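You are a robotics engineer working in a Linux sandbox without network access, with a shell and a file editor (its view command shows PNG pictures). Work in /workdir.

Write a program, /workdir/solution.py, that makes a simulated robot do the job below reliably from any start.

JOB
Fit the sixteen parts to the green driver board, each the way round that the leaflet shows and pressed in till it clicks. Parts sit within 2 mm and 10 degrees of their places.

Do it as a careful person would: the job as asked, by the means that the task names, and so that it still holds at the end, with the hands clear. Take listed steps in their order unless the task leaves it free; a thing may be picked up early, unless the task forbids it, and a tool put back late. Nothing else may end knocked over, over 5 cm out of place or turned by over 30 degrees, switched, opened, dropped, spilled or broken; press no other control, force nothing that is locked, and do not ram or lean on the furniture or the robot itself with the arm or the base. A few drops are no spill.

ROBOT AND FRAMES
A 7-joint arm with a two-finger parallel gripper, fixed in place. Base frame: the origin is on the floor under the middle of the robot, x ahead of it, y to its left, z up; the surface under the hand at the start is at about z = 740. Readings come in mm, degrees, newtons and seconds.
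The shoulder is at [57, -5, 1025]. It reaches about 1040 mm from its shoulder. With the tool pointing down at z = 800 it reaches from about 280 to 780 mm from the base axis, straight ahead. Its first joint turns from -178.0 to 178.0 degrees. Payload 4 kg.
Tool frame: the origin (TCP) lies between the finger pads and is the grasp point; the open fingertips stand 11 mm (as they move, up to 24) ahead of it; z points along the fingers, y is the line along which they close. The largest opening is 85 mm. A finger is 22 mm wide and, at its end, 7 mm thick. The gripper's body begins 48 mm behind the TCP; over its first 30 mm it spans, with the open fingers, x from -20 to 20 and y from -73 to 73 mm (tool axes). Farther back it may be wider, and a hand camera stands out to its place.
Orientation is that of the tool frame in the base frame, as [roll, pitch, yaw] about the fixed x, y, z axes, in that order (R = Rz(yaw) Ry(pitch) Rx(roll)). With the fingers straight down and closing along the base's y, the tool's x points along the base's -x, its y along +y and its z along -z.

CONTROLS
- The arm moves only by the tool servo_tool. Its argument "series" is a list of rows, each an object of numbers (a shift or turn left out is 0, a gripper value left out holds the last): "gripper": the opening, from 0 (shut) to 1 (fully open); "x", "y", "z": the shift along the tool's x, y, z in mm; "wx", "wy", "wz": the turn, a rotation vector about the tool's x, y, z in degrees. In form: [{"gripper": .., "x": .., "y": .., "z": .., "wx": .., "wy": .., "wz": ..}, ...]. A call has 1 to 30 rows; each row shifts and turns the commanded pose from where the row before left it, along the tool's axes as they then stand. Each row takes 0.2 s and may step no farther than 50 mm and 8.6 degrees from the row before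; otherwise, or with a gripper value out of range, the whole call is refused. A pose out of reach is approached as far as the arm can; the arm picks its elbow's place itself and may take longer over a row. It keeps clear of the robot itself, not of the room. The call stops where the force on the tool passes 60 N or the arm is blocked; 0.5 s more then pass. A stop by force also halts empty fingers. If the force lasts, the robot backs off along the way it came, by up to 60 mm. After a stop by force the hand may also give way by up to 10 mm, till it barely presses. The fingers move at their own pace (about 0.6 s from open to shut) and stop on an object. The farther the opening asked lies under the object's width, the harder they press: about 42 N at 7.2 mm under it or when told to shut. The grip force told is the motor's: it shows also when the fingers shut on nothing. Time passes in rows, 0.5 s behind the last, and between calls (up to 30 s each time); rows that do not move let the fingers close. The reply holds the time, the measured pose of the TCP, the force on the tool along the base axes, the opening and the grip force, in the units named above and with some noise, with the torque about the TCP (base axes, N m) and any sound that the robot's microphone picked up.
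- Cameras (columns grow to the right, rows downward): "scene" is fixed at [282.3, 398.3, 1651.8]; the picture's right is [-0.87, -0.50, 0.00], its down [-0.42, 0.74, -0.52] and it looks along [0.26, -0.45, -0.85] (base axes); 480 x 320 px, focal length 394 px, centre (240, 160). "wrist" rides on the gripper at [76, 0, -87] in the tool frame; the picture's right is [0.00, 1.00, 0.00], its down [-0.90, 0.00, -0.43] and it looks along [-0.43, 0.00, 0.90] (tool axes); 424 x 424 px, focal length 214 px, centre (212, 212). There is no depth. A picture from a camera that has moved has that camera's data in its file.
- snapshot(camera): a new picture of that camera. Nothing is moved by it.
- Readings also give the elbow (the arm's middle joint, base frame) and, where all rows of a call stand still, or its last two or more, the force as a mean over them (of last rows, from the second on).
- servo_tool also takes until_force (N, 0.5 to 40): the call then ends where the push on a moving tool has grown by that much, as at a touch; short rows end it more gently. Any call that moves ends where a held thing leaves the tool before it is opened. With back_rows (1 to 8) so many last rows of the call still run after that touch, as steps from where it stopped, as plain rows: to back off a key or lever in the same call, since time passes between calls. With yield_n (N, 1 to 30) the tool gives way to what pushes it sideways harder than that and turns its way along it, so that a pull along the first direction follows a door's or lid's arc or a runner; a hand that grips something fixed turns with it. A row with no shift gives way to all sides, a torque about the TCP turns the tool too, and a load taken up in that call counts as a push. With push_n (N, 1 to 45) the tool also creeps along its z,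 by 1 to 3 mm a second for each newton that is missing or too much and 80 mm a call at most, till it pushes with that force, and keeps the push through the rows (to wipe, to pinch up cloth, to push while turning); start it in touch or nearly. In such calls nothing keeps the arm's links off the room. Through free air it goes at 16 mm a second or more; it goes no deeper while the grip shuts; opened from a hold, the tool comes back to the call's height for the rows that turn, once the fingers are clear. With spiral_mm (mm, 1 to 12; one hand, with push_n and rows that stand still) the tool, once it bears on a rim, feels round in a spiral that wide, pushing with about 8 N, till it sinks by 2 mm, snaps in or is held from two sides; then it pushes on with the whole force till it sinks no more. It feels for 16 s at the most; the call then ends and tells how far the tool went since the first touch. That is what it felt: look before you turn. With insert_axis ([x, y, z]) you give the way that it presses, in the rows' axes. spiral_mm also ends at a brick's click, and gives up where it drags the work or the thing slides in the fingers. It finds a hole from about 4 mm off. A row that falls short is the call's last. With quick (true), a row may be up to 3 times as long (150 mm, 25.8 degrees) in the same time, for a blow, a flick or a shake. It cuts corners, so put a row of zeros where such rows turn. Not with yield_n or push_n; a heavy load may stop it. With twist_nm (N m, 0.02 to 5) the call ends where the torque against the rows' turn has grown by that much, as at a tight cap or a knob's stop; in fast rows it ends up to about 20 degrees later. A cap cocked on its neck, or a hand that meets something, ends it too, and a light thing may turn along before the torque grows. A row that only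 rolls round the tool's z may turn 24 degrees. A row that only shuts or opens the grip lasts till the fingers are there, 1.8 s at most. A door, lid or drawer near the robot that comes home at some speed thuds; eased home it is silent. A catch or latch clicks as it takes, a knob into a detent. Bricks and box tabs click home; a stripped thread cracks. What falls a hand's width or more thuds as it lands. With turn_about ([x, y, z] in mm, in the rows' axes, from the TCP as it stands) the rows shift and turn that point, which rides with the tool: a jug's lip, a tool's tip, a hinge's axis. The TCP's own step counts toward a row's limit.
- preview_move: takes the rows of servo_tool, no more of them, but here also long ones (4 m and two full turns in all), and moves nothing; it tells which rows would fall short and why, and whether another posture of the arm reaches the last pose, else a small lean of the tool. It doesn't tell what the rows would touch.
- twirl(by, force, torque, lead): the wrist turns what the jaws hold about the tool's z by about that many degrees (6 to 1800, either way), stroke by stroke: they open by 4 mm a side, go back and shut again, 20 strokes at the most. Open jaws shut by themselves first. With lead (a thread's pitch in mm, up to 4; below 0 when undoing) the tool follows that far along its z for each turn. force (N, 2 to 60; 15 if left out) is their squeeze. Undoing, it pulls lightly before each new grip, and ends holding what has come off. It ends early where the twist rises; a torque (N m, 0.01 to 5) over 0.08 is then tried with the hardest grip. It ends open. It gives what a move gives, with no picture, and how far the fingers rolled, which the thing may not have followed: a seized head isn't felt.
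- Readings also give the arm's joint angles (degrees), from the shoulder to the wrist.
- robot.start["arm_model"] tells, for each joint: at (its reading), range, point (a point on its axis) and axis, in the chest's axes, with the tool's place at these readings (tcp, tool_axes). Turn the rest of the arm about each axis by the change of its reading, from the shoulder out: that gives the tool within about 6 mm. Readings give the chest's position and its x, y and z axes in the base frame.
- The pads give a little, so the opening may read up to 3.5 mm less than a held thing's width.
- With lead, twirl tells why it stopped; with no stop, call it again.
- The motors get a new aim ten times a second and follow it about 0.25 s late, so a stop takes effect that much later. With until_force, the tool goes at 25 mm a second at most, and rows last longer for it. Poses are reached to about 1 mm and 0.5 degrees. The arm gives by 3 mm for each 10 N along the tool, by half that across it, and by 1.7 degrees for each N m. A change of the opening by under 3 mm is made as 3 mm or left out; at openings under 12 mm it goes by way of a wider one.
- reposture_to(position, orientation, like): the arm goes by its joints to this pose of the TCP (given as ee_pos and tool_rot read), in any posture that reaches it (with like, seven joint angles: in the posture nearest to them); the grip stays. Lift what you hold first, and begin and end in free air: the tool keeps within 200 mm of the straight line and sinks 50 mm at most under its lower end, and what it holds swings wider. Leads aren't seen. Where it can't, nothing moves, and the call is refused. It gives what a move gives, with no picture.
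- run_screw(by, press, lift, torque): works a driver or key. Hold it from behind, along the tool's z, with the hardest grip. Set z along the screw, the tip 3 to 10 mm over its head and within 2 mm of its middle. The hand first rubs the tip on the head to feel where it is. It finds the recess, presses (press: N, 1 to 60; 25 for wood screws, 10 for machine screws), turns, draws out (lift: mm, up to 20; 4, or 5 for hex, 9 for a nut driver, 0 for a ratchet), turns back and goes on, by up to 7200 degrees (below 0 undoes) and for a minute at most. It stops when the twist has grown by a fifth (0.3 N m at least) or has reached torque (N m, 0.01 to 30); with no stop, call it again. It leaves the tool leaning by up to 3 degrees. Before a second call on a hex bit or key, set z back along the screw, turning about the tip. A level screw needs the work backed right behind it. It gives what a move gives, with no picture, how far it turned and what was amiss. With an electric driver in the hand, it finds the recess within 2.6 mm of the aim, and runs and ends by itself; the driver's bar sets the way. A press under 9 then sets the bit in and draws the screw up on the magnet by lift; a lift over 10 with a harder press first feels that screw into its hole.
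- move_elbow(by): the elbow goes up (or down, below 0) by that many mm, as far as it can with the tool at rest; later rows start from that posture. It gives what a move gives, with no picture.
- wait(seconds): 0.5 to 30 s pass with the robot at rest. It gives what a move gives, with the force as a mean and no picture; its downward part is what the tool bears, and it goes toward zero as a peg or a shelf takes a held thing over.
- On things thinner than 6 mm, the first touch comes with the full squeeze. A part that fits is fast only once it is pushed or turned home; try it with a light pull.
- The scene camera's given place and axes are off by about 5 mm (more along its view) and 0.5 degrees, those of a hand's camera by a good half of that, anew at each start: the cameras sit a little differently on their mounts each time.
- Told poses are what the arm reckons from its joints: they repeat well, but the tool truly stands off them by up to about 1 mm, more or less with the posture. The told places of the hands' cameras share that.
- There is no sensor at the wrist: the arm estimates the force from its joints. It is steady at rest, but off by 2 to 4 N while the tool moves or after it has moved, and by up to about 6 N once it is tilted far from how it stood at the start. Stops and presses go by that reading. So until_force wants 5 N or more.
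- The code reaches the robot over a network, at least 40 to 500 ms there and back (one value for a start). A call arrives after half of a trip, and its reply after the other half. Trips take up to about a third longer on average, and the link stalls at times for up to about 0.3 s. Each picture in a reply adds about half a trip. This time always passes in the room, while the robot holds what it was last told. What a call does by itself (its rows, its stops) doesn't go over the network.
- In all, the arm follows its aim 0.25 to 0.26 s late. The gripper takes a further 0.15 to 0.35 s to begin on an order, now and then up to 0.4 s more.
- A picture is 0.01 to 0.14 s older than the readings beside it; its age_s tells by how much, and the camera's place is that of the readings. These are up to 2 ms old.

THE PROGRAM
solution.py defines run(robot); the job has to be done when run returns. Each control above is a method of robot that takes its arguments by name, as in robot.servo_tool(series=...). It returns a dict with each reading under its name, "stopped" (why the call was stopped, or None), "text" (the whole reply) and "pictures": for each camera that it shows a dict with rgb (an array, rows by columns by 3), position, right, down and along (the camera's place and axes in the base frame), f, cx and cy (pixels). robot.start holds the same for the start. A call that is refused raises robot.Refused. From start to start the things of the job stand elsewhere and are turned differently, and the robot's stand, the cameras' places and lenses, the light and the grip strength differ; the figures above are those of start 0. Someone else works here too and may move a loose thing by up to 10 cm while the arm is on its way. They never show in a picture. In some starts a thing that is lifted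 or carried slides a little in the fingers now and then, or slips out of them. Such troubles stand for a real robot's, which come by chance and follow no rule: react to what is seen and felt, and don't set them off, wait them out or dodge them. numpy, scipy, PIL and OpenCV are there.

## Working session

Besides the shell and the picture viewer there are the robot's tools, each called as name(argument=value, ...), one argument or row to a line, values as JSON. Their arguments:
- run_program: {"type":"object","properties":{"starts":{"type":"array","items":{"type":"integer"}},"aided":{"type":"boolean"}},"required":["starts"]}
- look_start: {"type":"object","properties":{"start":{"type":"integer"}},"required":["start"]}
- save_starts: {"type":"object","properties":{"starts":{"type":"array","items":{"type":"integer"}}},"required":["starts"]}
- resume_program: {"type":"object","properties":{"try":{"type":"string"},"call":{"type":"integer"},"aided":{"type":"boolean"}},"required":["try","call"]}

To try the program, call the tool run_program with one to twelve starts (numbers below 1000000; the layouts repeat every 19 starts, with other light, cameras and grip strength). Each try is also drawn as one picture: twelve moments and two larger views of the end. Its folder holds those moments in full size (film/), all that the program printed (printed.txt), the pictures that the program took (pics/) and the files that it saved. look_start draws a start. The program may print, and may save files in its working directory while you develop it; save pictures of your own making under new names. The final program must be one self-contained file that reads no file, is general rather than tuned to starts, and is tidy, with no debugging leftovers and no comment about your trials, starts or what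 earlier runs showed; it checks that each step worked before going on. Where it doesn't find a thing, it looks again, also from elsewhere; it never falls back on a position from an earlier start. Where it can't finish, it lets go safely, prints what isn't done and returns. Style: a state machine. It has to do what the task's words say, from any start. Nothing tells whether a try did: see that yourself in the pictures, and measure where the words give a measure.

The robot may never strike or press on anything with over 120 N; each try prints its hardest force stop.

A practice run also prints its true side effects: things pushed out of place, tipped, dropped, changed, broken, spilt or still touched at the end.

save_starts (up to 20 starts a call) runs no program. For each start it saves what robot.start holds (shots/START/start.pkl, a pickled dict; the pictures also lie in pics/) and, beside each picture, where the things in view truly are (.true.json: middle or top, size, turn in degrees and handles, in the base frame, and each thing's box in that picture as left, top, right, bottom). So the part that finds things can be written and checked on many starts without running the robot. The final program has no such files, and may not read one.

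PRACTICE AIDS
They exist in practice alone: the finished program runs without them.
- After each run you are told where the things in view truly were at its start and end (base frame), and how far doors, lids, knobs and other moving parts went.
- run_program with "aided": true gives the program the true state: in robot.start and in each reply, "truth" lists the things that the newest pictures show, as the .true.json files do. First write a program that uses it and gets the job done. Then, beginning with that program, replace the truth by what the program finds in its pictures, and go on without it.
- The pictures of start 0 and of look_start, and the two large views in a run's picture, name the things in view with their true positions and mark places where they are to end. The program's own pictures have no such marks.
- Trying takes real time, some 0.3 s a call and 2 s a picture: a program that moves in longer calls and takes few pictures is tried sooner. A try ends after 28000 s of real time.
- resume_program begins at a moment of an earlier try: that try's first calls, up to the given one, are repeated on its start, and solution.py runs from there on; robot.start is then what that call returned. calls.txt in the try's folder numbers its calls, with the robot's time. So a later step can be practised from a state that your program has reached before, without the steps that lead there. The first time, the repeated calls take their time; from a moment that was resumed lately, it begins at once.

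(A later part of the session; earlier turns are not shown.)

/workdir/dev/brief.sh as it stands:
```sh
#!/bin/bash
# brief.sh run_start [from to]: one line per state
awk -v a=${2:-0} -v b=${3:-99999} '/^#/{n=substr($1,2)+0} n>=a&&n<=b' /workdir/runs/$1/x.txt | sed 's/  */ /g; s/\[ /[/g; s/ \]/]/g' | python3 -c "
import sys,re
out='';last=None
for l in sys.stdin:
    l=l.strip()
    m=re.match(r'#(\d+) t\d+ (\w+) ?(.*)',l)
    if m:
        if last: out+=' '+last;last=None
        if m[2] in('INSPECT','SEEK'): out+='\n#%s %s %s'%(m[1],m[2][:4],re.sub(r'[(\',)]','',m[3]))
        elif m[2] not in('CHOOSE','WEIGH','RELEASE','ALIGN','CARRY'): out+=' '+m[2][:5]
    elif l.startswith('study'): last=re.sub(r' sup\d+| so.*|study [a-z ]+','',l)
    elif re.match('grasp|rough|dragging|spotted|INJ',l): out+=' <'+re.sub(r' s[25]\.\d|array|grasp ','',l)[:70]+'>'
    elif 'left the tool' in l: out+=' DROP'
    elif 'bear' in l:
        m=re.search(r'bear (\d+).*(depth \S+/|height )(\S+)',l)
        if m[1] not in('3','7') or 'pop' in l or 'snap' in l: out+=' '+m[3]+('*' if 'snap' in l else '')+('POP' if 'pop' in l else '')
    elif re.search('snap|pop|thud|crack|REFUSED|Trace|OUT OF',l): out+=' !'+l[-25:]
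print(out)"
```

run_program(
  starts=[100,101,102,103,104,105,106,107],
  aided=true,
)

```text
start 100: the program ran to its end; ended at 1358 s after 818 calls; force stops 0; side effects: none; picture: runs/035_start100/film.png
truly, at the start (base frame, mm): driver board middle [494.0, -11.0, 758.0], turned -159.0 degrees; controller module middle [666.0, 207.0, 762.0], turned 2.0 degrees; pulse timer chip middle [762.0, 300.0, 760.0], turned -41.0 degrees; power module middle [764.0, -93.0, 759.0], turned 44.0 degrees; capacitor middle [773.0, -214.0, 760.0], turned 81.0 degrees; motor driver middle [650.0, 165.0, 759.0], turned 76.0 degrees; terminal plug middle [589.0, 180.0, 765.0], turned 51.0 degrees; motor driver middle [639.0, 400.0, 747.0], turned -34.0 degrees; terminal plug middle [589.0, 211.0, 765.0], turned 92.0 degrees; motor driver middle [524.0, 197.0, 759.0], turned 143.0 degrees; terminal plug middle [474.0, 191.0, 750.0], turned -67.0 degrees; motor driver middle [566.0, 332.0, 765.0], turned -140.0 degrees; terminal plug middle [530.0, 295.0, 759.0], turned 89.0 degrees; relay middle [694.0, -85.0, 765.0], turned 147.0 degrees; red fuse middle [617.0, -229.0, 757.0], turned -157.0 degrees; relay middle [651.0, -303.0, 771.0], turned -80.0 degrees
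truly, at the end (base frame, mm): driver board middle [494.0, -11.0, 758.0], turned -159.0 degrees; controller module middle [587.0, -21.0, 776.0], turned -159.0 degrees; pulse timer chip middle [762.0, 300.0, 760.0], turned -41.0 degrees; power module middle [480.0, -64.0, 773.0], turned -159.0 degrees; capacitor middle [774.0, -214.0, 760.0], turned 80.0 degrees; motor driver middle [690.0, 111.0, 759.0], turned 100.0 degrees; terminal plug middle [589.0, 180.0, 765.0], turned 51.0 degrees; motor driver middle [639.0, 400.0, 747.0], turned -34.0 degrees; terminal plug middle [589.0, 211.0, 765.0], turned 92.0 degrees; motor driver middle [524.0, 197.0, 759.0], turned 143.0 degrees; terminal plug middle [557.0, 73.0, 777.0], turned -159.0 degrees; motor driver middle [566.0, 332.0, 765.0], turned -140.0 degrees; terminal plug middle [530.0, 295.0, 759.0], turned 89.0 degrees; relay middle [694.0, -85.0, 765.0], turned 147.0 degrees; red fuse middle [617.0, -229.0, 757.0], turned -157.0 degrees; relay middle [651.0, -303.0, 771.0], turned -80.0 degrees
Not fitted: chip, capacitor, driver, driver, driver, driver, plug, plug, plug, yellow fuse, red fuse, relay, relay.
MB 391 fitted 3 calls 818 pics 230 real 1422 cpu 90 sim 1358 fails {}

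start 101: the program ran to its end; ended at 1374 s after 879 calls; force stops 0; side effects: none; picture: runs/035_start101/film.png
truly, at the start (base frame, mm): driver board middle [566.0, 58.0, 760.0], turned 20.0 degrees; controller module middle [771.0, 146.0, 756.0], turned 155.0 degrees; pulse timer chip middle [664.0, 400.0, 745.0], turned 131.0 degrees; power module middle [756.0, 33.0, 759.0], turned 34.0 degrees; capacitor middle [617.0, -91.0, 757.0], turned 85.0 degrees; motor driver middle [842.0, 204.0, 747.0], turned -165.0 degrees; terminal plug middle [661.0, 258.0, 765.0], turned 86.0 degrees; motor driver middle [790.0, 250.0, 759.0], turned -79.0 degrees; terminal plug middle [630.0, 277.0, 765.0], turned 154.0 degrees; motor driver middle [510.0, 200.0, 759.0], turned 86.0 degrees; terminal plug middle [579.0, 351.0, 759.0], turned 76.0 degrees; motor driver middle [532.0, 313.0, 762.0], turned 102.0 degrees; terminal plug middle [521.0, 258.0, 759.0], turned -163.0 degrees; relay middle [676.0, -128.0, 765.0], turned -58.0 degrees; red fuse middle [514.0, -146.0, 751.0], turned 26.0 degrees; relay middle [528.0, -226.0, 765.0], turned -124.0 degrees
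truly, at the end (base frame, mm): driver board middle [566.0, 58.0, 760.0], turned 20.0 degrees; pulse timer chip middle [664.0, 400.0, 745.0], turned 131.0 degrees; power module middle [581.0, 110.0, 776.0], turned 20.0 degrees; capacitor middle [617.0, -92.0, 757.0], turned 85.0 degrees; motor driver middle [842.0, 204.0, 747.0], turned -165.0 degrees; terminal plug middle [661.0, 258.0, 765.0], turned 86.0 degrees; motor driver middle [790.0, 250.0, 759.0], turned -80.0 degrees; terminal plug middle [630.0, 277.0, 765.0], turned 154.0 degrees; motor driver middle [510.0, 200.0, 759.0], turned 86.0 degrees; terminal plug middle [579.0, 351.0, 759.0], turned 76.0 degrees; motor driver middle [532.0, 313.0, 762.0], turned 102.0 degrees; terminal plug middle [521.0, 258.0, 759.0], turned -163.0 degrees; relay middle [647.0, 68.0, 783.0], turned -161.0 degrees; red fuse middle [514.0, -146.0, 751.0], turned 26.0 degrees; relay middle [660.0, 34.0, 783.0], turned 19.0 degrees; yellow fuse middle [832.0, -285.0, 742.0], turned 96.0 degrees
Not fitted: controller, chip, capacitor, driver, driver, driver, driver, plug, plug, plug, plug, yellow fuse, red fuse.
MB 386 fitted 3 calls 879 pics 255 real 1492 cpu 109 sim 1374 fails {}

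start 102: the program ran to its end; ended at 1455 s after 964 calls; force stops 0; side effects: none; picture: runs/035_start102/film.png
truly, at the start (base frame, mm): driver board middle [590.0, 88.0, 761.0], turned 24.0 degrees; controller module middle [663.0, 280.0, 762.0], turned -65.0 degrees; pulse timer chip middle [658.0, 429.0, 750.0], turned -86.0 degrees; power module middle [743.0, -79.0, 759.0], turned 3.0 degrees; capacitor middle [729.0, -276.0, 757.0], turned 180.0 degrees; motor driver middle [782.0, 207.0, 759.0], turned -126.0 degrees; terminal plug middle [783.0, 337.0, 755.0], turned 95.0 degrees; motor driver middle [715.0, 398.0, 763.0], turned -172.0 degrees; terminal plug middle [570.0, 328.0, 765.0], turned -123.0 degrees; motor driver middle [487.0, 364.0, 747.0], turned -120.0 degrees; terminal plug middle [473.0, 300.0, 750.0], turned -107.0 degrees; motor driver middle [620.0, 408.0, 759.0], turned -53.0 degrees; terminal plug middle [524.0, 379.0, 759.0], turned -173.0 degrees; relay middle [761.0, 1.0, 765.0], turned -69.0 degrees; red fuse middle [521.0, -126.0, 751.0], turned -90.0 degrees; relay middle [646.0, -230.0, 771.0], turned 7.0 degrees
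truly, at the end (base frame, mm): driver board middle [590.0, 88.0, 761.0], turned 24.0 degrees; controller module middle [497.0, 95.0, 774.0], turned 23.0 degrees; pulse timer chip middle [658.0, 429.0, 750.0], turned -86.0 degrees; power module middle [602.0, 141.0, 776.0], turned 24.0 degrees; capacitor middle [729.0, -276.0, 757.0], turned 180.0 degrees; motor driver middle [782.0, 207.0, 759.0], turned -126.0 degrees; terminal plug middle [783.0, 337.0, 755.0], turned 95.0 degrees; motor driver middle [715.0, 398.0, 763.0], turned -172.0 degrees; terminal plug middle [570.0, 328.0, 765.0], turned -123.0 degrees; motor driver middle [487.0, 364.0, 747.0], turned -120.0 degrees; terminal plug middle [473.0, 300.0, 750.0], turned -107.0 degrees; motor driver middle [620.0, 408.0, 759.0], turned -53.0 degrees; terminal plug middle [524.0, 379.0, 759.0], turned -173.0 degrees; relay middle [761.0, 1.0, 765.0], turned -69.0 degrees; red fuse middle [521.0, -126.0, 751.0], turned -90.0 degrees; relay middle [646.0, -230.0, 771.0], turned 7.0 degrees
The controller has left the fingers.
The controller has left the fingers.
Not fitted: chip, capacitor, driver, driver, driver, driver, plug, plug, plug, plug, yellow fuse, red fuse, relay, relay.
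MB 392 fitted 2 calls 964 pics 264 real 1551 cpu 126 sim 1455 fails {}

start 103: the program ran to its end; ended at 2689 s after 1783 calls; force stops 0; side effects: none; picture: runs/035_start103/film.png
truly, at the start (base frame, mm): driver board middle [597.0, -60.0, 760.0], turned 180.0 degrees; controller module middle [757.0, 51.0, 756.0], turned -165.0 degrees; pulse timer chip middle [640.0, 63.0, 754.0], turned 172.0 degrees; power module middle [767.0, -61.0, 759.0], turned -139.0 degrees; capacitor middle [480.0, -268.0, 748.0], turned 176.0 degrees; motor driver middle [831.0, 92.0, 747.0], turned 179.0 degrees; terminal plug middle [565.0, 163.0, 759.0], turned 143.0 degrees; motor driver middle [797.0, 308.0, 759.0], turned -72.0 degrees; terminal plug middle [604.0, 286.0, 765.0], turned 79.0 degrees; motor driver middle [590.0, 198.0, 765.0], turned -68.0 degrees; terminal plug middle [571.0, 301.0, 765.0], turned 146.0 degrees; motor driver middle [531.0, 287.0, 759.0], turned -106.0 degrees; terminal plug middle [577.0, 359.0, 759.0], turned -7.0 degrees; relay middle [756.0, -162.0, 771.0], turned -1.0 degrees; red fuse middle [568.0, -174.0, 751.0], turned -115.0 degrees; relay middle [629.0, -354.0, 746.0], turned 11.0 degrees
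truly, at the end (base frame, mm): driver board middle [597.0, -60.0, 760.0], turned 180.0 degrees; controller module middle [757.0, 51.0, 756.0], turned -165.0 degrees; pulse timer chip middle [623.0, -104.0, 771.0], turned 180.0 degrees; power module middle [767.0, -61.0, 759.0], turned -139.0 degrees; motor driver middle [831.0, 92.0, 747.0], turned 179.0 degrees; terminal plug middle [687.0, -5.0, 776.0], turned 180.0 degrees; motor driver middle [797.0, 308.0, 759.0], turned -72.0 degrees; terminal plug middle [604.0, 286.0, 765.0], turned 79.0 degrees; motor driver middle [590.0, 198.0, 765.0], turned -68.0 degrees; terminal plug middle [571.0, 301.0, 765.0], turned 146.0 degrees; motor driver middle [531.0, 287.0, 759.0], turned -106.0 degrees; terminal plug middle [577.0, 359.0, 759.0], turned -7.0 degrees; relay middle [517.0, -42.0, 781.0], turned 0.0 degrees; red fuse middle [568.0, -174.0, 751.0], turned -115.0 degrees; relay middle [516.0, -5.0, 781.0], turned -1.0 degrees; yellow fuse middle [533.0, -321.0, 751.0], turned 140.0 degrees
Not fitted: controller, capacitor, power module, driver, driver, driver, driver, plug, plug, plug, yellow fuse, red fuse.
MB 402 fitted 4 calls 1777 pics 614 real 3422 cpu 462 sim 2688 fails {2: 3}

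start 104: the program ran to its end; ended at 1491 s after 827 calls; force stops 0; side effects: none; picture: runs/035_start104/film.png
truly, at the start (base frame, mm): driver board middle [620.0, 142.0, 761.0], turned -14.0 degrees; controller module middle [729.0, 318.0, 759.0], turned 177.0 degrees; pulse timer chip middle [789.0, 414.0, 754.0], turned 124.0 degrees; power module middle [774.0, -38.0, 763.0], turned -9.0 degrees; capacitor middle [520.0, -62.0, 757.0], turned -153.0 degrees; motor driver middle [788.0, 311.0, 759.0], turned 158.0 degrees; terminal plug middle [637.0, 302.0, 757.0], turned 108.0 degrees; motor driver middle [799.0, 545.0, 747.0], turned 61.0 degrees; terminal plug middle [560.0, 505.0, 757.0], turned -85.0 degrees; motor driver middle [516.0, 462.0, 759.0], turned -44.0 degrees; terminal plug middle [617.0, 403.0, 765.0], turned 37.0 degrees; motor driver middle [620.0, 443.0, 765.0], turned 97.0 degrees; terminal plug middle [482.0, 348.0, 750.0], turned 172.0 degrees; relay middle [790.0, 64.0, 765.0], turned -175.0 degrees; red fuse middle [583.0, -9.0, 757.0], turned -57.0 degrees; relay middle [574.0, -214.0, 746.0], turned -122.0 degrees
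truly, at the end (base frame, mm): driver board middle [620.0, 142.0, 761.0], turned -14.0 degrees; controller module middle [550.0, 205.0, 774.0], turned -15.0 degrees; pulse timer chip middle [789.0, 414.0, 754.0], turned 124.0 degrees; power module middle [662.0, 177.0, 778.0], turned -14.0 degrees; capacitor middle [520.0, -62.0, 757.0], turned -153.0 degrees; motor driver middle [788.0, 311.0, 759.0], turned 158.0 degrees; terminal plug middle [519.0, 111.0, 776.0], turned -14.0 degrees; motor driver middle [799.0, 545.0, 747.0], turned 61.0 degrees; terminal plug middle [560.0, 505.0, 757.0], turned -85.0 degrees; motor driver middle [516.0, 462.0, 759.0], turned -44.0 degrees; terminal plug middle [617.0, 403.0, 765.0], turned 37.0 degrees; motor driver middle [620.0, 443.0, 765.0], turned 97.0 degrees; terminal plug middle [482.0, 348.0, 750.0], turned 172.0 degrees; relay middle [790.0, 64.0, 765.0], turned -175.0 degrees; red fuse middle [587.0, -9.0, 757.0], turned -52.0 degrees; driver project board middle [655.0, 165.0, 751.0], turned -90.0 degrees
Not fitted: chip, capacitor, driver, driver, driver, driver, plug, plug, plug, yellow fuse, red fuse, relay, relay.
MB 393 fitted 3 calls 827 pics 208 real 1529 cpu 135 sim 1491 fails {}

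start 105: the program ran to its end; ended at 1516 s after 1009 calls; force stops 0; side effects: none; picture: runs/035_start105/film.png
truly, at the start (base frame, mm): driver board middle [587.0, -12.0, 760.0], turned -166.0 degrees; controller module middle [740.0, 166.0, 762.0], turned -84.0 degrees; pulse timer chip middle [649.0, 254.0, 760.0], turned -83.0 degrees; power module middle [749.0, -245.0, 765.0], turned 0.0 degrees; capacitor middle [658.0, -322.0, 763.0], turned 24.0 degrees; motor driver middle [794.0, 163.0, 759.0], turned 107.0 degrees; terminal plug middle [778.0, 194.0, 759.0], turned 168.0 degrees; motor driver middle [705.0, 309.0, 759.0], turned 141.0 degrees; terminal plug middle [597.0, 285.0, 765.0], turned 21.0 degrees; motor driver middle [598.0, 159.0, 765.0], turned -16.0 degrees; terminal plug middle [505.0, 157.0, 759.0], turned -133.0 degrees; motor driver middle [474.0, 221.0, 750.0], turned 170.0 degrees; terminal plug middle [523.0, 204.0, 759.0], turned 43.0 degrees; relay middle [793.0, 63.0, 765.0], turned 25.0 degrees; red fuse middle [644.0, -336.0, 757.0], turned 119.0 degrees; relay middle [630.0, -187.0, 765.0], turned -15.0 degrees
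truly, at the end (base frame, mm): driver board middle [587.0, -12.0, 760.0], turned -166.0 degrees; controller module middle [740.0, 166.0, 762.0], turned -84.0 degrees; pulse timer chip middle [649.0, 254.0, 760.0], turned -83.0 degrees; power module middle [566.0, -62.0, 776.0], turned -166.0 degrees; capacitor middle [658.0, -322.0, 763.0], turned 24.0 degrees; motor driver middle [794.0, 163.0, 759.0], turned 107.0 degrees; terminal plug middle [778.0, 194.0, 759.0], turned 168.0 degrees; motor driver middle [705.0, 309.0, 759.0], turned 141.0 degrees; terminal plug middle [597.0, 285.0, 765.0], turned 21.0 degrees; motor driver middle [598.0, 159.0, 765.0], turned -16.0 degrees; terminal plug middle [505.0, 157.0, 759.0], turned -133.0 degrees; motor driver middle [474.0, 221.0, 750.0], turned 170.0 degrees; terminal plug middle [523.0, 204.0, 759.0], turned 43.0 degrees; relay middle [495.0, 21.0, 780.0], turned 14.0 degrees; red fuse middle [644.0, -336.0, 757.0], turned 119.0 degrees; relay middle [504.0, -14.0, 781.0], turned -166.0 degrees
Not fitted: controller, chip, capacitor, driver, driver, driver, driver, plug, plug, plug, plug, yellow fuse, red fuse.
MB 384 fitted 3 calls 1009 pics 293 real 1672 cpu 128 sim 1515 fails {3: 1}

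start 106: the program ran to its end; ended at 1339 s after 974 calls; force stops 0; side effects: none; picture: runs/035_start106/film.png
truly, at the start (base frame, mm): driver board middle [590.0, 86.0, 761.0], turned -90.0 degrees; controller module middle [773.0, 16.0, 756.0], turned 93.0 degrees; pulse timer chip middle [696.0, 295.0, 760.0], turned 168.0 degrees; power module middle [770.0, -80.0, 759.0], turned 9.0 degrees; capacitor middle [828.0, -280.0, 748.0], turned 177.0 degrees; motor driver middle [735.0, 12.0, 759.0], turned -17.0 degrees; terminal plug middle [640.0, 234.0, 765.0], turned -115.0 degrees; motor driver middle [792.0, 378.0, 759.0], turned -149.0 degrees; terminal plug middle [593.0, 407.0, 755.0], turned 0.0 degrees; motor driver middle [527.0, 258.0, 759.0], turned -144.0 degrees; terminal plug middle [614.0, 457.0, 750.0], turned 133.0 degrees; motor driver middle [440.0, 321.0, 747.0], turned 118.0 degrees; terminal plug middle [615.0, 316.0, 765.0], turned -180.0 degrees; relay middle [705.0, 60.0, 765.0], turned -125.0 degrees; red fuse middle [703.0, -256.0, 758.0], turned 0.0 degrees; relay middle [529.0, -119.0, 765.0], turned -90.0 degrees
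truly, at the end (base frame, mm): driver board middle [590.0, 86.0, 761.0], turned -90.0 degrees; controller module middle [634.0, 169.0, 774.0], turned -90.0 degrees; pulse timer chip middle [696.0, 295.0, 760.0], turned 168.0 degrees; power module middle [634.0, 54.0, 777.0], turned -90.0 degrees; capacitor middle [828.0, -280.0, 748.0], turned 177.0 degrees; motor driver middle [734.0, 13.0, 759.0], turned -24.0 degrees; terminal plug middle [640.0, 234.0, 765.0], turned -115.0 degrees; motor driver middle [792.0, 378.0, 759.0], turned -149.0 degrees; terminal plug middle [593.0, 407.0, 755.0], turned 0.0 degrees; motor driver middle [527.0, 258.0, 759.0], turned -144.0 degrees; terminal plug middle [614.0, 457.0, 750.0], turned 133.0 degrees; terminal plug middle [615.0, 316.0, 765.0], turned -180.0 degrees; relay middle [705.0, 60.0, 765.0], turned -125.0 degrees; red fuse middle [703.0, -256.0, 758.0], turned 0.0 degrees; relay middle [529.0, -119.0, 765.0], turned -90.0 degrees; yellow fuse middle [673.0, -178.0, 757.0], turned 93.0 degrees
Not fitted: chip, capacitor, driver, driver, driver, driver, plug, plug, plug, plug, yellow fuse, red fuse, relay, relay.
MB 391 fitted 2 calls 971 pics 287 real 1481 cpu 111 sim 1339 fails {}

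start 107: the program ran to its end; ended at 1584 s after 1023 calls; force stops 0; side effects: none; picture: runs/035_start107/film.png
truly, at the start (base frame, mm): driver board middle [523.0, -54.0, 761.0], turned 68.0 degrees; controller module middle [779.0, 160.0, 759.0], turned 47.0 degrees; pulse timer chip middle [813.0, 307.0, 751.0], turned -170.0 degrees; power module middle [766.0, -127.0, 759.0], turned -150.0 degrees; capacitor middle [541.0, -332.0, 757.0], turned -113.0 degrees; motor driver middle [747.0, 3.0, 759.0], turned -174.0 degrees; terminal plug middle [798.0, 258.0, 759.0], turned 101.0 degrees; motor driver middle [719.0, 208.0, 765.0], turned 108.0 degrees; terminal plug middle [619.0, 222.0, 765.0], turned -28.0 degrees; motor driver middle [584.0, 264.0, 765.0], turned 43.0 degrees; terminal plug middle [480.0, 166.0, 750.0], turned 9.0 degrees; motor driver middle [512.0, 276.0, 759.0], turned -49.0 degrees; terminal plug middle [587.0, 155.0, 765.0], turned 18.0 degrees; relay middle [710.0, -169.0, 765.0], turned 61.0 degrees; red fuse middle [538.0, -263.0, 751.0], turned -11.0 degrees; relay middle [603.0, -244.0, 771.0], turned 65.0 degrees
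truly, at the end (base frame, mm): driver board middle [523.0, -54.0, 761.0], turned 68.0 degrees; controller module middle [779.0, 160.0, 759.0], turned 47.0 degrees; pulse timer chip middle [472.0, -62.0, 771.0], turned 69.0 degrees; power module middle [766.0, -127.0, 759.0], turned -150.0 degrees; capacitor middle [511.0, 40.0, 782.0], turned 73.0 degrees; motor driver middle [747.0, 3.0, 759.0], turned -174.0 degrees; terminal plug middle [798.0, 258.0, 759.0], turned 101.0 degrees; motor driver middle [719.0, 208.0, 765.0], turned 108.0 degrees; terminal plug middle [677.0, 153.0, 765.0], turned -35.0 degrees; motor driver middle [584.0, 264.0, 765.0], turned 43.0 degrees; terminal plug middle [480.0, 166.0, 750.0], turned 9.0 degrees; motor driver middle [512.0, 276.0, 759.0], turned -49.0 degrees; terminal plug middle [540.0, -158.0, 776.0], turned 68.0 degrees; relay middle [603.0, 0.0, 783.0], turned 68.0 degrees; red fuse middle [538.0, -263.0, 751.0], turned -11.0 degrees; relay middle [569.0, 13.0, 783.0], turned 68.0 degrees
Not fitted: controller, power module, driver, driver, driver, driver, plug, plug, plug, yellow fuse, red fuse.
MB 392 fitted 5 calls 1023 pics 270 real 1753 cpu 122 sim 1583 fails {1: 1}
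```

```bash
cd /workdir; for s in 100 101 102 103; do echo "=== $s"; dev/brief.sh 035_start$s | cut -c1-330; done
```

```text
=== 100
 SURVE <spotted [('power ', [764, -92, 759]), ('relay', [694, -83, 765]), ('co>
#55 INSP controller 0 <INJ goal controller [0.1 -0. 1.]> 3 [665.8 207.5 761.4] tilt0 mis0.37 lead0.52 PICK <9.6 w18.0 tilt+59> STAGE
#91 INSP controller 0 <spotted [('driver', [698, 127, 756])]> <INJ reached [0.1 -0. 1.]> 3 [535.3 -181.3 754.5] tilt173 mis0.28 lead0.22 PICK <17.8 w18.0 tilt+61> STAGE
#124 INSP controller 0 3 [546. -186. 755.7] tilt0 mis0.17 lead0.69 PICK <1.8 w18.0 tilt+0> <INJ solved> <INJ goal controller [-0. 1. -0.1]> STAGE
#155 INSP controller 0 3 [540. -283.6 755.5] tilt0 mis0.26 lead0.57 PICK <9.9 w45.5 tilt-29> STAGE
#185 INSP controller 0 <INJ reached [-0. 1. 0.]> 3 [415.5 -337.5 749.4] tilt90 mis0.31 lead0.46 PICK <11.8 w45.5 tilt+60> <INJ solved> <INJ goal controller [-0. -1. -0.1]> STAGE
#219 INSP controller 0 3 [539.6 -162.9 755.9] tilt0 mis0.29 lead0.51 PICK <9.3 w45.5 tilt-29> STAGE
#254 INSP controller 0 <INJ reached [-0. -1. 0.]> 3 [381.2 -383.6 749.3] tilt90 mis0.35 lead0.27 PICK <11.5 w45.5 tilt+60>
#279 INSP controller 0 5 [381. -383.3 749.1] tilt91 mis0.31 lead0.10 PICK <12.2 w45.5 tilt-31> <INJ solved> <INJ goal controller [0.1 -0. 1.]> STAGE
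#320 INSP controller 0 3 [379.5 -371.8 746.9] tilt1 mis0.28 lead0.45 PICK <16.8 w18.0 tilt+1> STAGE
#352 INSP controller 0 3 [540.5 -164.1 755.5] tilt1 mis0.24 lead0.56 PICK <12.8 w18.0 tilt+52> STAGE
#385 INSP controller 0 <INJ reached [0.1 0. 1.]> 3 [530.7 -239.8 754.5] tilt173 mis0.34 lead0.14 PICK <17.8 w18.0 tilt+61> STAGE
#419 INSP controller 0 3 [545.5 -186.5 755.5] tilt0 mis0.27 lead0.47 PICK <1.8 w18.0 tilt+0> INSER 2.2 2.5 4.4 4.4 4.5 VERIF
#464 INSP power module 3 <INJ goal power module [-0. -0. 1.]> 3 [763.8 -92.3 757.9] tilt0 mis0.30 lead0.50 PICK <22.3 w20.3 tilt-15> STAGE
#496 INSP power module 3 3 [403.2 -338.9 749.8] tilt1 mis0.34 lead0.55 PICK <16.0 w20.3 tilt-37> STAGE
#529 INSP power module 3 3 [541.2 -223.8 769.6] tilt99 mis0.24 lead0.56 PICK <3.9 w20.3 tilt-43> STAGE
#561 INSP power module 3 <INJ reached [0. -0. 1.]> 6 [417.2 -334.5 750.1] tilt179 mis0.23 lead0.01 PICK <17.9 w20.3 tilt-37> STAGE
#613 INSP power module 3 3 [416.6 -335.6 760.8] tilt100 mis0.20 lead0.59 PICK <8.7 w20.3 tilt+55> INSER 1.2 3.2 5.0 5.1 5.1 VERIF 3 [479.4 -63.2 774.5] tilt3 mis0.43 lead0.67 PRESS 1.9 0.1* VERIF
#671 INSP plug 8 <INJ goal plug [0. 0.1 1.]> 4 [473.9 190.9 749.9] tilt1 mis0.14 lead0.13 PICK <17.9 w12.6 tilt+45> STAGE
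#704 INSP plug 8 3 [412.7 340.6 747.8] tilt88 mis0.10 lead0.21 PICK <6.5 w12.6 tilt-38> STAGE
#732 INSP plug 8 <INJ reached [0. 0. 1.]> 3 [411.9 341.4 749.2] tilt178 mis0.12 lead0.32 PICK <18.2 w12.6 tilt+52> STAGE
#764 INSP plug 8 3 [394.9 357.6 747.8] tilt89 mis0.07 lead0.20 PICK <5.9 w12.6 tilt+59> INSER -0.3 2.2 6.7* VERIF LEAVE REPOR
=== 101
 SURVE <spotted [('power ', [758, 34, 760]), ('relay', [529, -227, 768]), ('co>
#79 INSP power module 3 3 [757.4 32.8 760.2] tilt1 sup-387 mis0.31 lead0.55
#90 SEEK power module 3 <spotted [('power ', [727, -16, 756])]>
#113 INSP power module 3 <INJ goal power module [0. -0.9 0.5]> 3 [726.8 -15.7 760.] tilt0 mis0.40 lead0.45 PICK <29.4 w20.3 tilt-37> STAGE
#146 INSP power module 3 3 [381. 385.2 762.] tilt101 mis0.34 lead0.38 PICK <16.9 w20.3 tilt-41> STAGE
#177 INSP power module 3 6 [416. 324.8 750.8] tilt179 mis0.41 lead0.00 PICK <8.0 w42.3 tilt-21> STAGE
#218 INSP power module 3 <INJ reached [-0. -0.8 0.5]> 4 [415.7 334.6 750.2] tilt122 mis0.28 lead0.18 PICK <33.2 w42.3 tilt-34> STAGE
#255 INSP power module 3 6 [413.6 341.2 750.6] tilt179 mis0.28 lead0.03 PICK <21.0 w20.3 tilt-37> STAGE
#302 INSP power module 3 3 [416.6 336.9 762.] tilt100 mis0.36 lead0.57 PICK <11.7 w20.3 tilt+55> <INJ solved> <INJ goal power module [-1. -0. 0.1]> STAGE
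#334 INSP power module 3 3 [401.5 351.7 750.6] tilt0 mis0.33 lead0.72 PICK <5.8 w20.3 tilt-37> STAGE
#367 INSP power module 3 <INJ reached [-1. -0. 0.2]> 3 [381.2 416.5 762.9] tilt98 mis0.23 lead0.69 PICK <13.7 w20.3 tilt+53> STAGE
#402 INSP power module 3 3 [382. 370.7 750.7] tilt0 mis0.34 lead0.64 PICK <1.7 w20.3 tilt+0> <INJ solved> <INJ goal power module [1. -0. 0.2]> STAGE
#434 INSP power module 3 3 [473.1 286.7 751.1] tilt0 mis0.30 lead0.86 PICK <12.3 w20.3 tilt-14> STAGE
#466 INSP power module 3 3 [381.3 461.8 750.7] tilt0 mis0.30 lead0.63 PICK <12.3 w20.3 tilt-15> STAGE
#499 INSP power module 3 3 [536.5 -92.3 759.9] tilt0 mis0.33 lead0.55 PICK <6.5 w20.3 tilt-37> STAGE
#530 INSP power module 3 <INJ reached [1. 0. 0.2]> 3 [380.3 -384.1 761.8] tilt100 mis0.24 lead0.31 PICK <11.7 w20.3 tilt+55> <INJ solved> <INJ goal power module [0.9 -0. -0.5]> STAGE
#561 INSP power module 3 3 [582. -83. 759.9] tilt0 mis0.29 lead0.56 PICK <5.3 w20.3 tilt-22> STAGE
#589 INSP power module 3 <INJ reached [0.9 0. -0.4]> 3 [414.9 -337.7 761.8] tilt64 mis0.33 lead0.58 PICK <5.3 w20.3 tilt+49> INSER 0.1 2.5 3.5 6.1* VERIF
#629 INSP relay 14 <INJ goal relay [0. -0. 1.]> 3 [677.5 -129.2 765.7] tilt0 mis0.24 lead0.87 PICK <15.8 w12.5 tilt-38> STAGE
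#659 INSP relay 14 3 [578.7 -60.8 764.6] tilt90 mis0.27 lead0.55 PICK <5.1 w12.5 tilt-29> STAGE
#694 INSP relay 14 <INJ reached [0. 0. 1.]> 6 [418.5 335.7 757.2] tilt179 mis0.32 lead1.07 PICK <15.8 w12.5 tilt-37> STAGE
#736 INSP relay 14 4 [418.1 335. 755.4] tilt90 mis0.26 lead0.44 PICK <4.9 w12.5 tilt-45> INSER -1.6 -0.6 1.3 4.2* VERIF
#787 INSP relay 15 <INJ goal relay [1. -0. -0.]> 3 [528.6 -227. 766.] tilt2 mis0.23 lead0.88 PICK <4.9 w12.5 tilt-38> STAGE
#819 INSP relay 15 <INJ reached [1. -0. -0.]> 6 [474.5 -261.8 754.9] tilt89 mis0.34 lead0.32 PICK <4.9 w12.5 tilt-44> INSER -2.2 -1.9 -1.7 3.8* VERIF LEAVE REPOR
=== 102
 SURVE <spotted [('relay', [760, 1, 765]), ('power ', [742, -79, 759]), ('rela>
#52 INSP controller 0 <INJ goal controller [-0. -1. -0.1]> 3 [661.6 279.6 761.1] tilt0 mis0.37 lead0.44 PICK <16.4 w18.0 tilt+0> STAGE
#83 INSP controller 0 3 [387.3 364.7 746.7] tilt0 mis0.26 lead0.58 PICK <9.4 w45.5 tilt-30> STAGE DROP PUT_A LOST
#111 SEEK controller 0 <spotted [('contro', [434, 326, 747])]>
#120 INSP controller 0 5 [434.2 326.3 746.9] tilt1 mis0.40 lead0.39 PICK <16.6 w18.0 tilt+1> STAGE
#162 INSP controller 0 4 [548.4 -90.5 755.6] tilt0 mis0.44 lead0.47 PICK <10.5 w45.5 tilt-29> STAGE
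#197 INSP controller 0 <INJ reached [0. -1. -0.]> 3 [537.7 -227.3 758.3] tilt89 mis0.40 lead0.19 PICK <11.1 w45.5 tilt+59> <INJ solved> <INJ goal controller [0.1 -0. 1.]> STAGE
#228 INSP controller 0 3 [612.5 -127.7 762.1] tilt0 mis0.26 lead0.52 PICK <9.6 w18.0 tilt+59> STAGE
#259 INSP controller 0 <INJ reached [0.1 -0. 1.]> 5 [459.9 -264.9 745.5] tilt173 mis0.22 lead0.11 PICK <18.1 w18.0 tilt+53> STAGE
#298 INSP controller 0 3 [381.1 -377.1 746.9] tilt0 mis0.27 lead0.58 PICK <1.8 w18.0 tilt+0> DROP LOST
#325 SEEK controller 0 <spotted [('contro', [445, 202, 746])]>
#343 INSP controller 0 3 [444.8 204. 746.7] tilt1 mis0.44 lead0.35 PICK <1.8 w18.0 tilt-1> INSER 1.5 3.7 6.3* VERIF
#386 INSP power module 3 <INJ goal power module [0. 0.9 0.5]> 3 [742.2 -79. 758.] tilt1 mis0.41 lead0.49 PICK <32.1 w20.3 tilt+52> STAGE
#415 INSP power module 3 3 [535.4 -168.1 769.9] tilt100 mis0.24 lead0.55 PICK <17.0 w20.3 tilt-42> STAGE
#447 INSP power module 3 6 [412.1 -301. 749.9] tilt179 mis0.24 lead0.03 PICK <7.3 w42.3 tilt-23> STAGE
#494 INSP power module 3 <INJ reached [0. 0.9 0.5]> 3 [374.1 -418.5 749.] tilt120 mis0.16 lead0.36 PICK <30.6 w42.3 tilt-36> STAGE
#527 INSP power module 3 6 [376.9 -376.5 749.6] tilt179 mis0.28 lead0.00 PICK <18.4 w20.3 tilt+37> STAGE
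#566 INSP power module 3 3 [377.1 -375.2 761.3] tilt99 mis0.26 lead0.42 PICK <13.7 w20.3 tilt+54> STAGE
#597 INSP power module 3 3 [376.2 -374.4 749.8] tilt0 mis0.31 lead0.69 PICK <1.7 w20.3 tilt+0> <INJ solved> <INJ goal power module [-0.9 -0. -0.5]> STAGE
#630 INSP power module 3 3 [387.3 -424.7 750.] tilt0 mis0.32 lead0.57 PICK <7.0 w20.3 tilt-22> STAGE
#658 INSP power module 3 3 [550.2 -213.9 758.6] tilt0 mis0.31 lead0.49 PICK <7.0 w20.3 tilt+22> STAGE
#690 INSP power module 3 3 [394.3 -299.9 750.1] tilt1 mis0.36 lead0.74 PICK <7.4 w20.3 tilt+23> STAGE
#721 INSP power module 3 3 [540.8 -209.7 758.5] tilt0 mis0.34 lead0.54 PICK <7.0 w20.3 tilt+22>
#735 INSP power module 3 3 [535.8 -239.6 758.3] tilt0 mis0.38 lead0.47 PICK <7.3 w20.3 tilt+23> STAGE
#766 INSP power module 3 <INJ gave up [0. -0. -1.]> 3 [398. -308.2 750.2] tilt0 mis0.34 lead0.68 PICK <1.7 w20.3 tilt+0> <INJ solved> <INJ goal power module [-0. -0. 1.]> STAGE
#801 INSP power module 3 3 [406.8 -237.6 749.4] tilt0 mis0.34 lead0.62 PICK <16.6 w20.3 tilt-37> STAGE
#831 INSP power module 3 3 [391.8 -360.7 760.8] tilt99 mis0.20 lead0.34 PICK <3.9 w20.3 tilt+43> STAGE
#863 INSP power module 3 <INJ reached [-0. -0. 1.]> 6 [535.7 -228.5 758.7] tilt179 mis0.31 lead0.05 PICK <18.2 w20.3 tilt-37> STAGE
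#904 INSP power module 3 3 [535.7 -167.3 769.8] tilt100 mis0.26 lead0.58 PICK <8.5 w20.3 tilt-48> INSER 0.9 1.0 2.2 3.1 3.9 VERIF PRESS 4.9 4.3 0.1* VERIF LEAVE REPOR
=== 103
 SURVE <spotted [('contro', [757, 52, 755]), ('relay', [757, -162, 771]), ('po>
#62 INSP chip 1 <INJ goal chip [-1. -0. -0.]> 6 [641.1 63. 753.8] tilt0 mis0.50 lead0.15 PICK <8.8 w16.4 tilt+45> STAGE ! way there; nothing moved ! way there; nothing moved ! way there; nothing moved ! way there; nothing moved ! way there; nothing moved ! way there; nothing moved
#111 INSP chip 1 <INJ reached [-1. 0. 0.]> 3 [416.1 335.6 758.7] tilt90 mis0.20 lead0.14 PICK <12.0 w16.4 tilt-30> <INJ solved> <INJ goal chip [1. -0. -0.]> STAGE
#148 INSP chip 1 3 [461.1 371.8 744.4] tilt2 mis0.31 lead0.13 PICK <8.8 w16.4 tilt+44> STAGE
#181 INSP chip 1 5 [418.8 334.9 757.6] tilt90 mis0.34 lead0.12 PICK <19.4 w16.4 tilt-37> STAGE
#224 INSP chip 1 6 [415.3 335.2 744.6] tilt178 mis0.23 lead0.05 PICK <7.6 w16.4 tilt-38>
#252 INSP chip 1 6 [416. 335.8 744.6] tilt173 mis0.26 lead0.04 PICK <8.7 w16.4 tilt+58> STAGE
#304 INSP chip 1 <INJ reached [1. -0. -0.1]> 6 [421. 283.6 757.4] tilt85 mis0.33 lead0.03 PICK <12.2 w16.4 tilt+62> <INJ solved> <INJ goal chip [0. 0. 1.]> STAGE
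#355 INSP chip 1 3 [416.5 276.4 745.] tilt1 mis0.40 lead0.22 PICK <20.5 w16.4 tilt-44> STAGE
#396 INSP chip 1 3 [415. 338.3 758.8] tilt89 mis0.40 lead0.13 PICK <5.8 w16.4 tilt-38> STAGE
#429 INSP chip 1 <INJ reached [-0. 0.1 1.]> 6 [540.5 100.5 754.] tilt176 mis0.39 lead0.00 PICK <25.6 w16.4 tilt-29> STAGE
#479 INSP chip 1 4 [413.7 338.5 759.3] tilt89 mis0.40 lead0.16 PICK <12.0 w16.4 tilt-29> INSER 0.6 3.2 3.8 4.0 4.3 VERIF PRESS 2.8 -1.2* VERIF
#541 INSP capacitor 2 <INJ goal capacitor [0. -0. 1.]> 6 [481. -266.6 748.6] tilt90 mis0.37 lead0.06 PICK <7.5 w15.6 tilt-29> STAGE
#586 INSP capacitor 2 <INJ reached [0. 0. 1.]> 6 [539.9 -218.4 763.6] tilt179 mis0.32 lead0.02 PICK <17.9 w15.6 tilt+44> STAGE
#633 INSP capacitor 2 6 [412.4 -337. 746.9] tilt89 mis0.26 lead0.00 PICK <7.5 w15.6 tilt+51> INSER -0.0 0.2 0.3 5.1 14.1 VERIF 3 [494.9 -100.6 770.3] tilt90 mis0.27 lead0.09
#712 INSP capacitor 2 6 [494.7 -101.2 770.8] tilt90 mis0.31 lead0.11 PICK <7.7 w15.6 tilt-33> PUT_A
#767 INSP capacitor 2 6 [541.7 -214.5 757.2] tilt89 mis0.30 lead0.08 PICK <8.3 w15.6 tilt+52> INSER 0.2 1.3 1.4 3.6 8.5 !-2. 0.7 2.] gap 19.6 thud VERIF 3 [486.3 -104.3 762.2] tilt68 sup-165 mis0.39 lead0.00 PRESS -3.6 VERIF 3 [477.7 -111.3 762.7] tilt91 sup-85 mis0.04 lead0.03
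#849 INSP capacitor 2 2 [490.6 -112.5 779.1] tilt149 sup-217 mis0.44 lead0.01
#856 SEEK capacitor 2
#878 SEEK capacitor 2
#938 SEEK capacitor 2
#995 SEEK capacitor 2
#1053 SEEK capacitor 2
#1114 SEEK capacitor 2
#1172 SEEK capacitor 2
#1233 SEEK capacitor 2
#1233 INSP plug 8 <INJ goal plug [0. 0.1 1.]> 6 [565.4 163.6 760.1] tilt2 mis0.38 lead0.12 PICK <18.1 w12.6 tilt-36> STAGE
#1287 INSP plug 8 5 [414.8 277.4 748.8] tilt90 mis0.23 lead0.09 PICK <6.6 w12.6 tilt-37> STAGE
#1331 INSP plug 8 <INJ reached [-0. -0. 1.]> 5 [379.2 443.3 750.8] tilt178 mis0.13 lead0.08 PICK <17.8 w15.6 tilt-36> STAGE
#1371 INSP plug 8 3 [380.1 372.3 747.3] tilt91 mis0.24 lead0.13 PICK <5.9 w15.6 tilt+46> INSER -0.6 1.9 2.7 7.8* VERIF
#1422 INSP relay 14 <INJ goal relay [0. -0. 1.]> 3 [756.4 -161.6 770.7] tilt0 mis0.20 lead0.33 PICK <15.7 w12.5 tilt+52> STAGE
#1455 INSP relay 14 6 [539.6 111.2 763.8] tilt90 mis0.51 lead0.44 PICK <4.8 w12.5 tilt+44> STAGE
#1500 INSP relay 14 <spotted [('capaci', [796, -507, 748])]> <INJ reached [-0. 0. 1.]> 6 [540.6 -218.7 764.9] tilt179 mis0.42 lead0.77 PICK <15.7 w12.5 tilt+44> STAGE
#1546 INSP relay 14 6 [538.2 110.9 763.8] tilt90 mis0.47 lead0.40 PICK <5.0 w12.5 tilt+52> INSER 1.0 1.5 1.6 2.2 INSER 0.2 2.5 3.5 5.9* VERIF
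#1620 INSP relay 15 <INJ goal relay [-1. -0. -0.]> 6 [629.5 -354.3 747.1] tilt90 mis0.41 lead0.39 PICK <15.8 w28.4 tilt+0> STAGE
#1659 INSP relay 15 6 [456.7 -221.8 747.8] tilt91 mis0.59 lead0.28 PICK <8.0 w31.7 tilt-29> STAGE
#1708 INSP relay 15 <INJ reached [-1. 0. 0.]> 6 [471.6 -236.2 754.8] tilt90 mis0.38 lead0.35 PICK <6.0 w12.5 tilt+53> INSER -0.1 1.3 3.4 5.9* VERIF LEAVE REPOR
```

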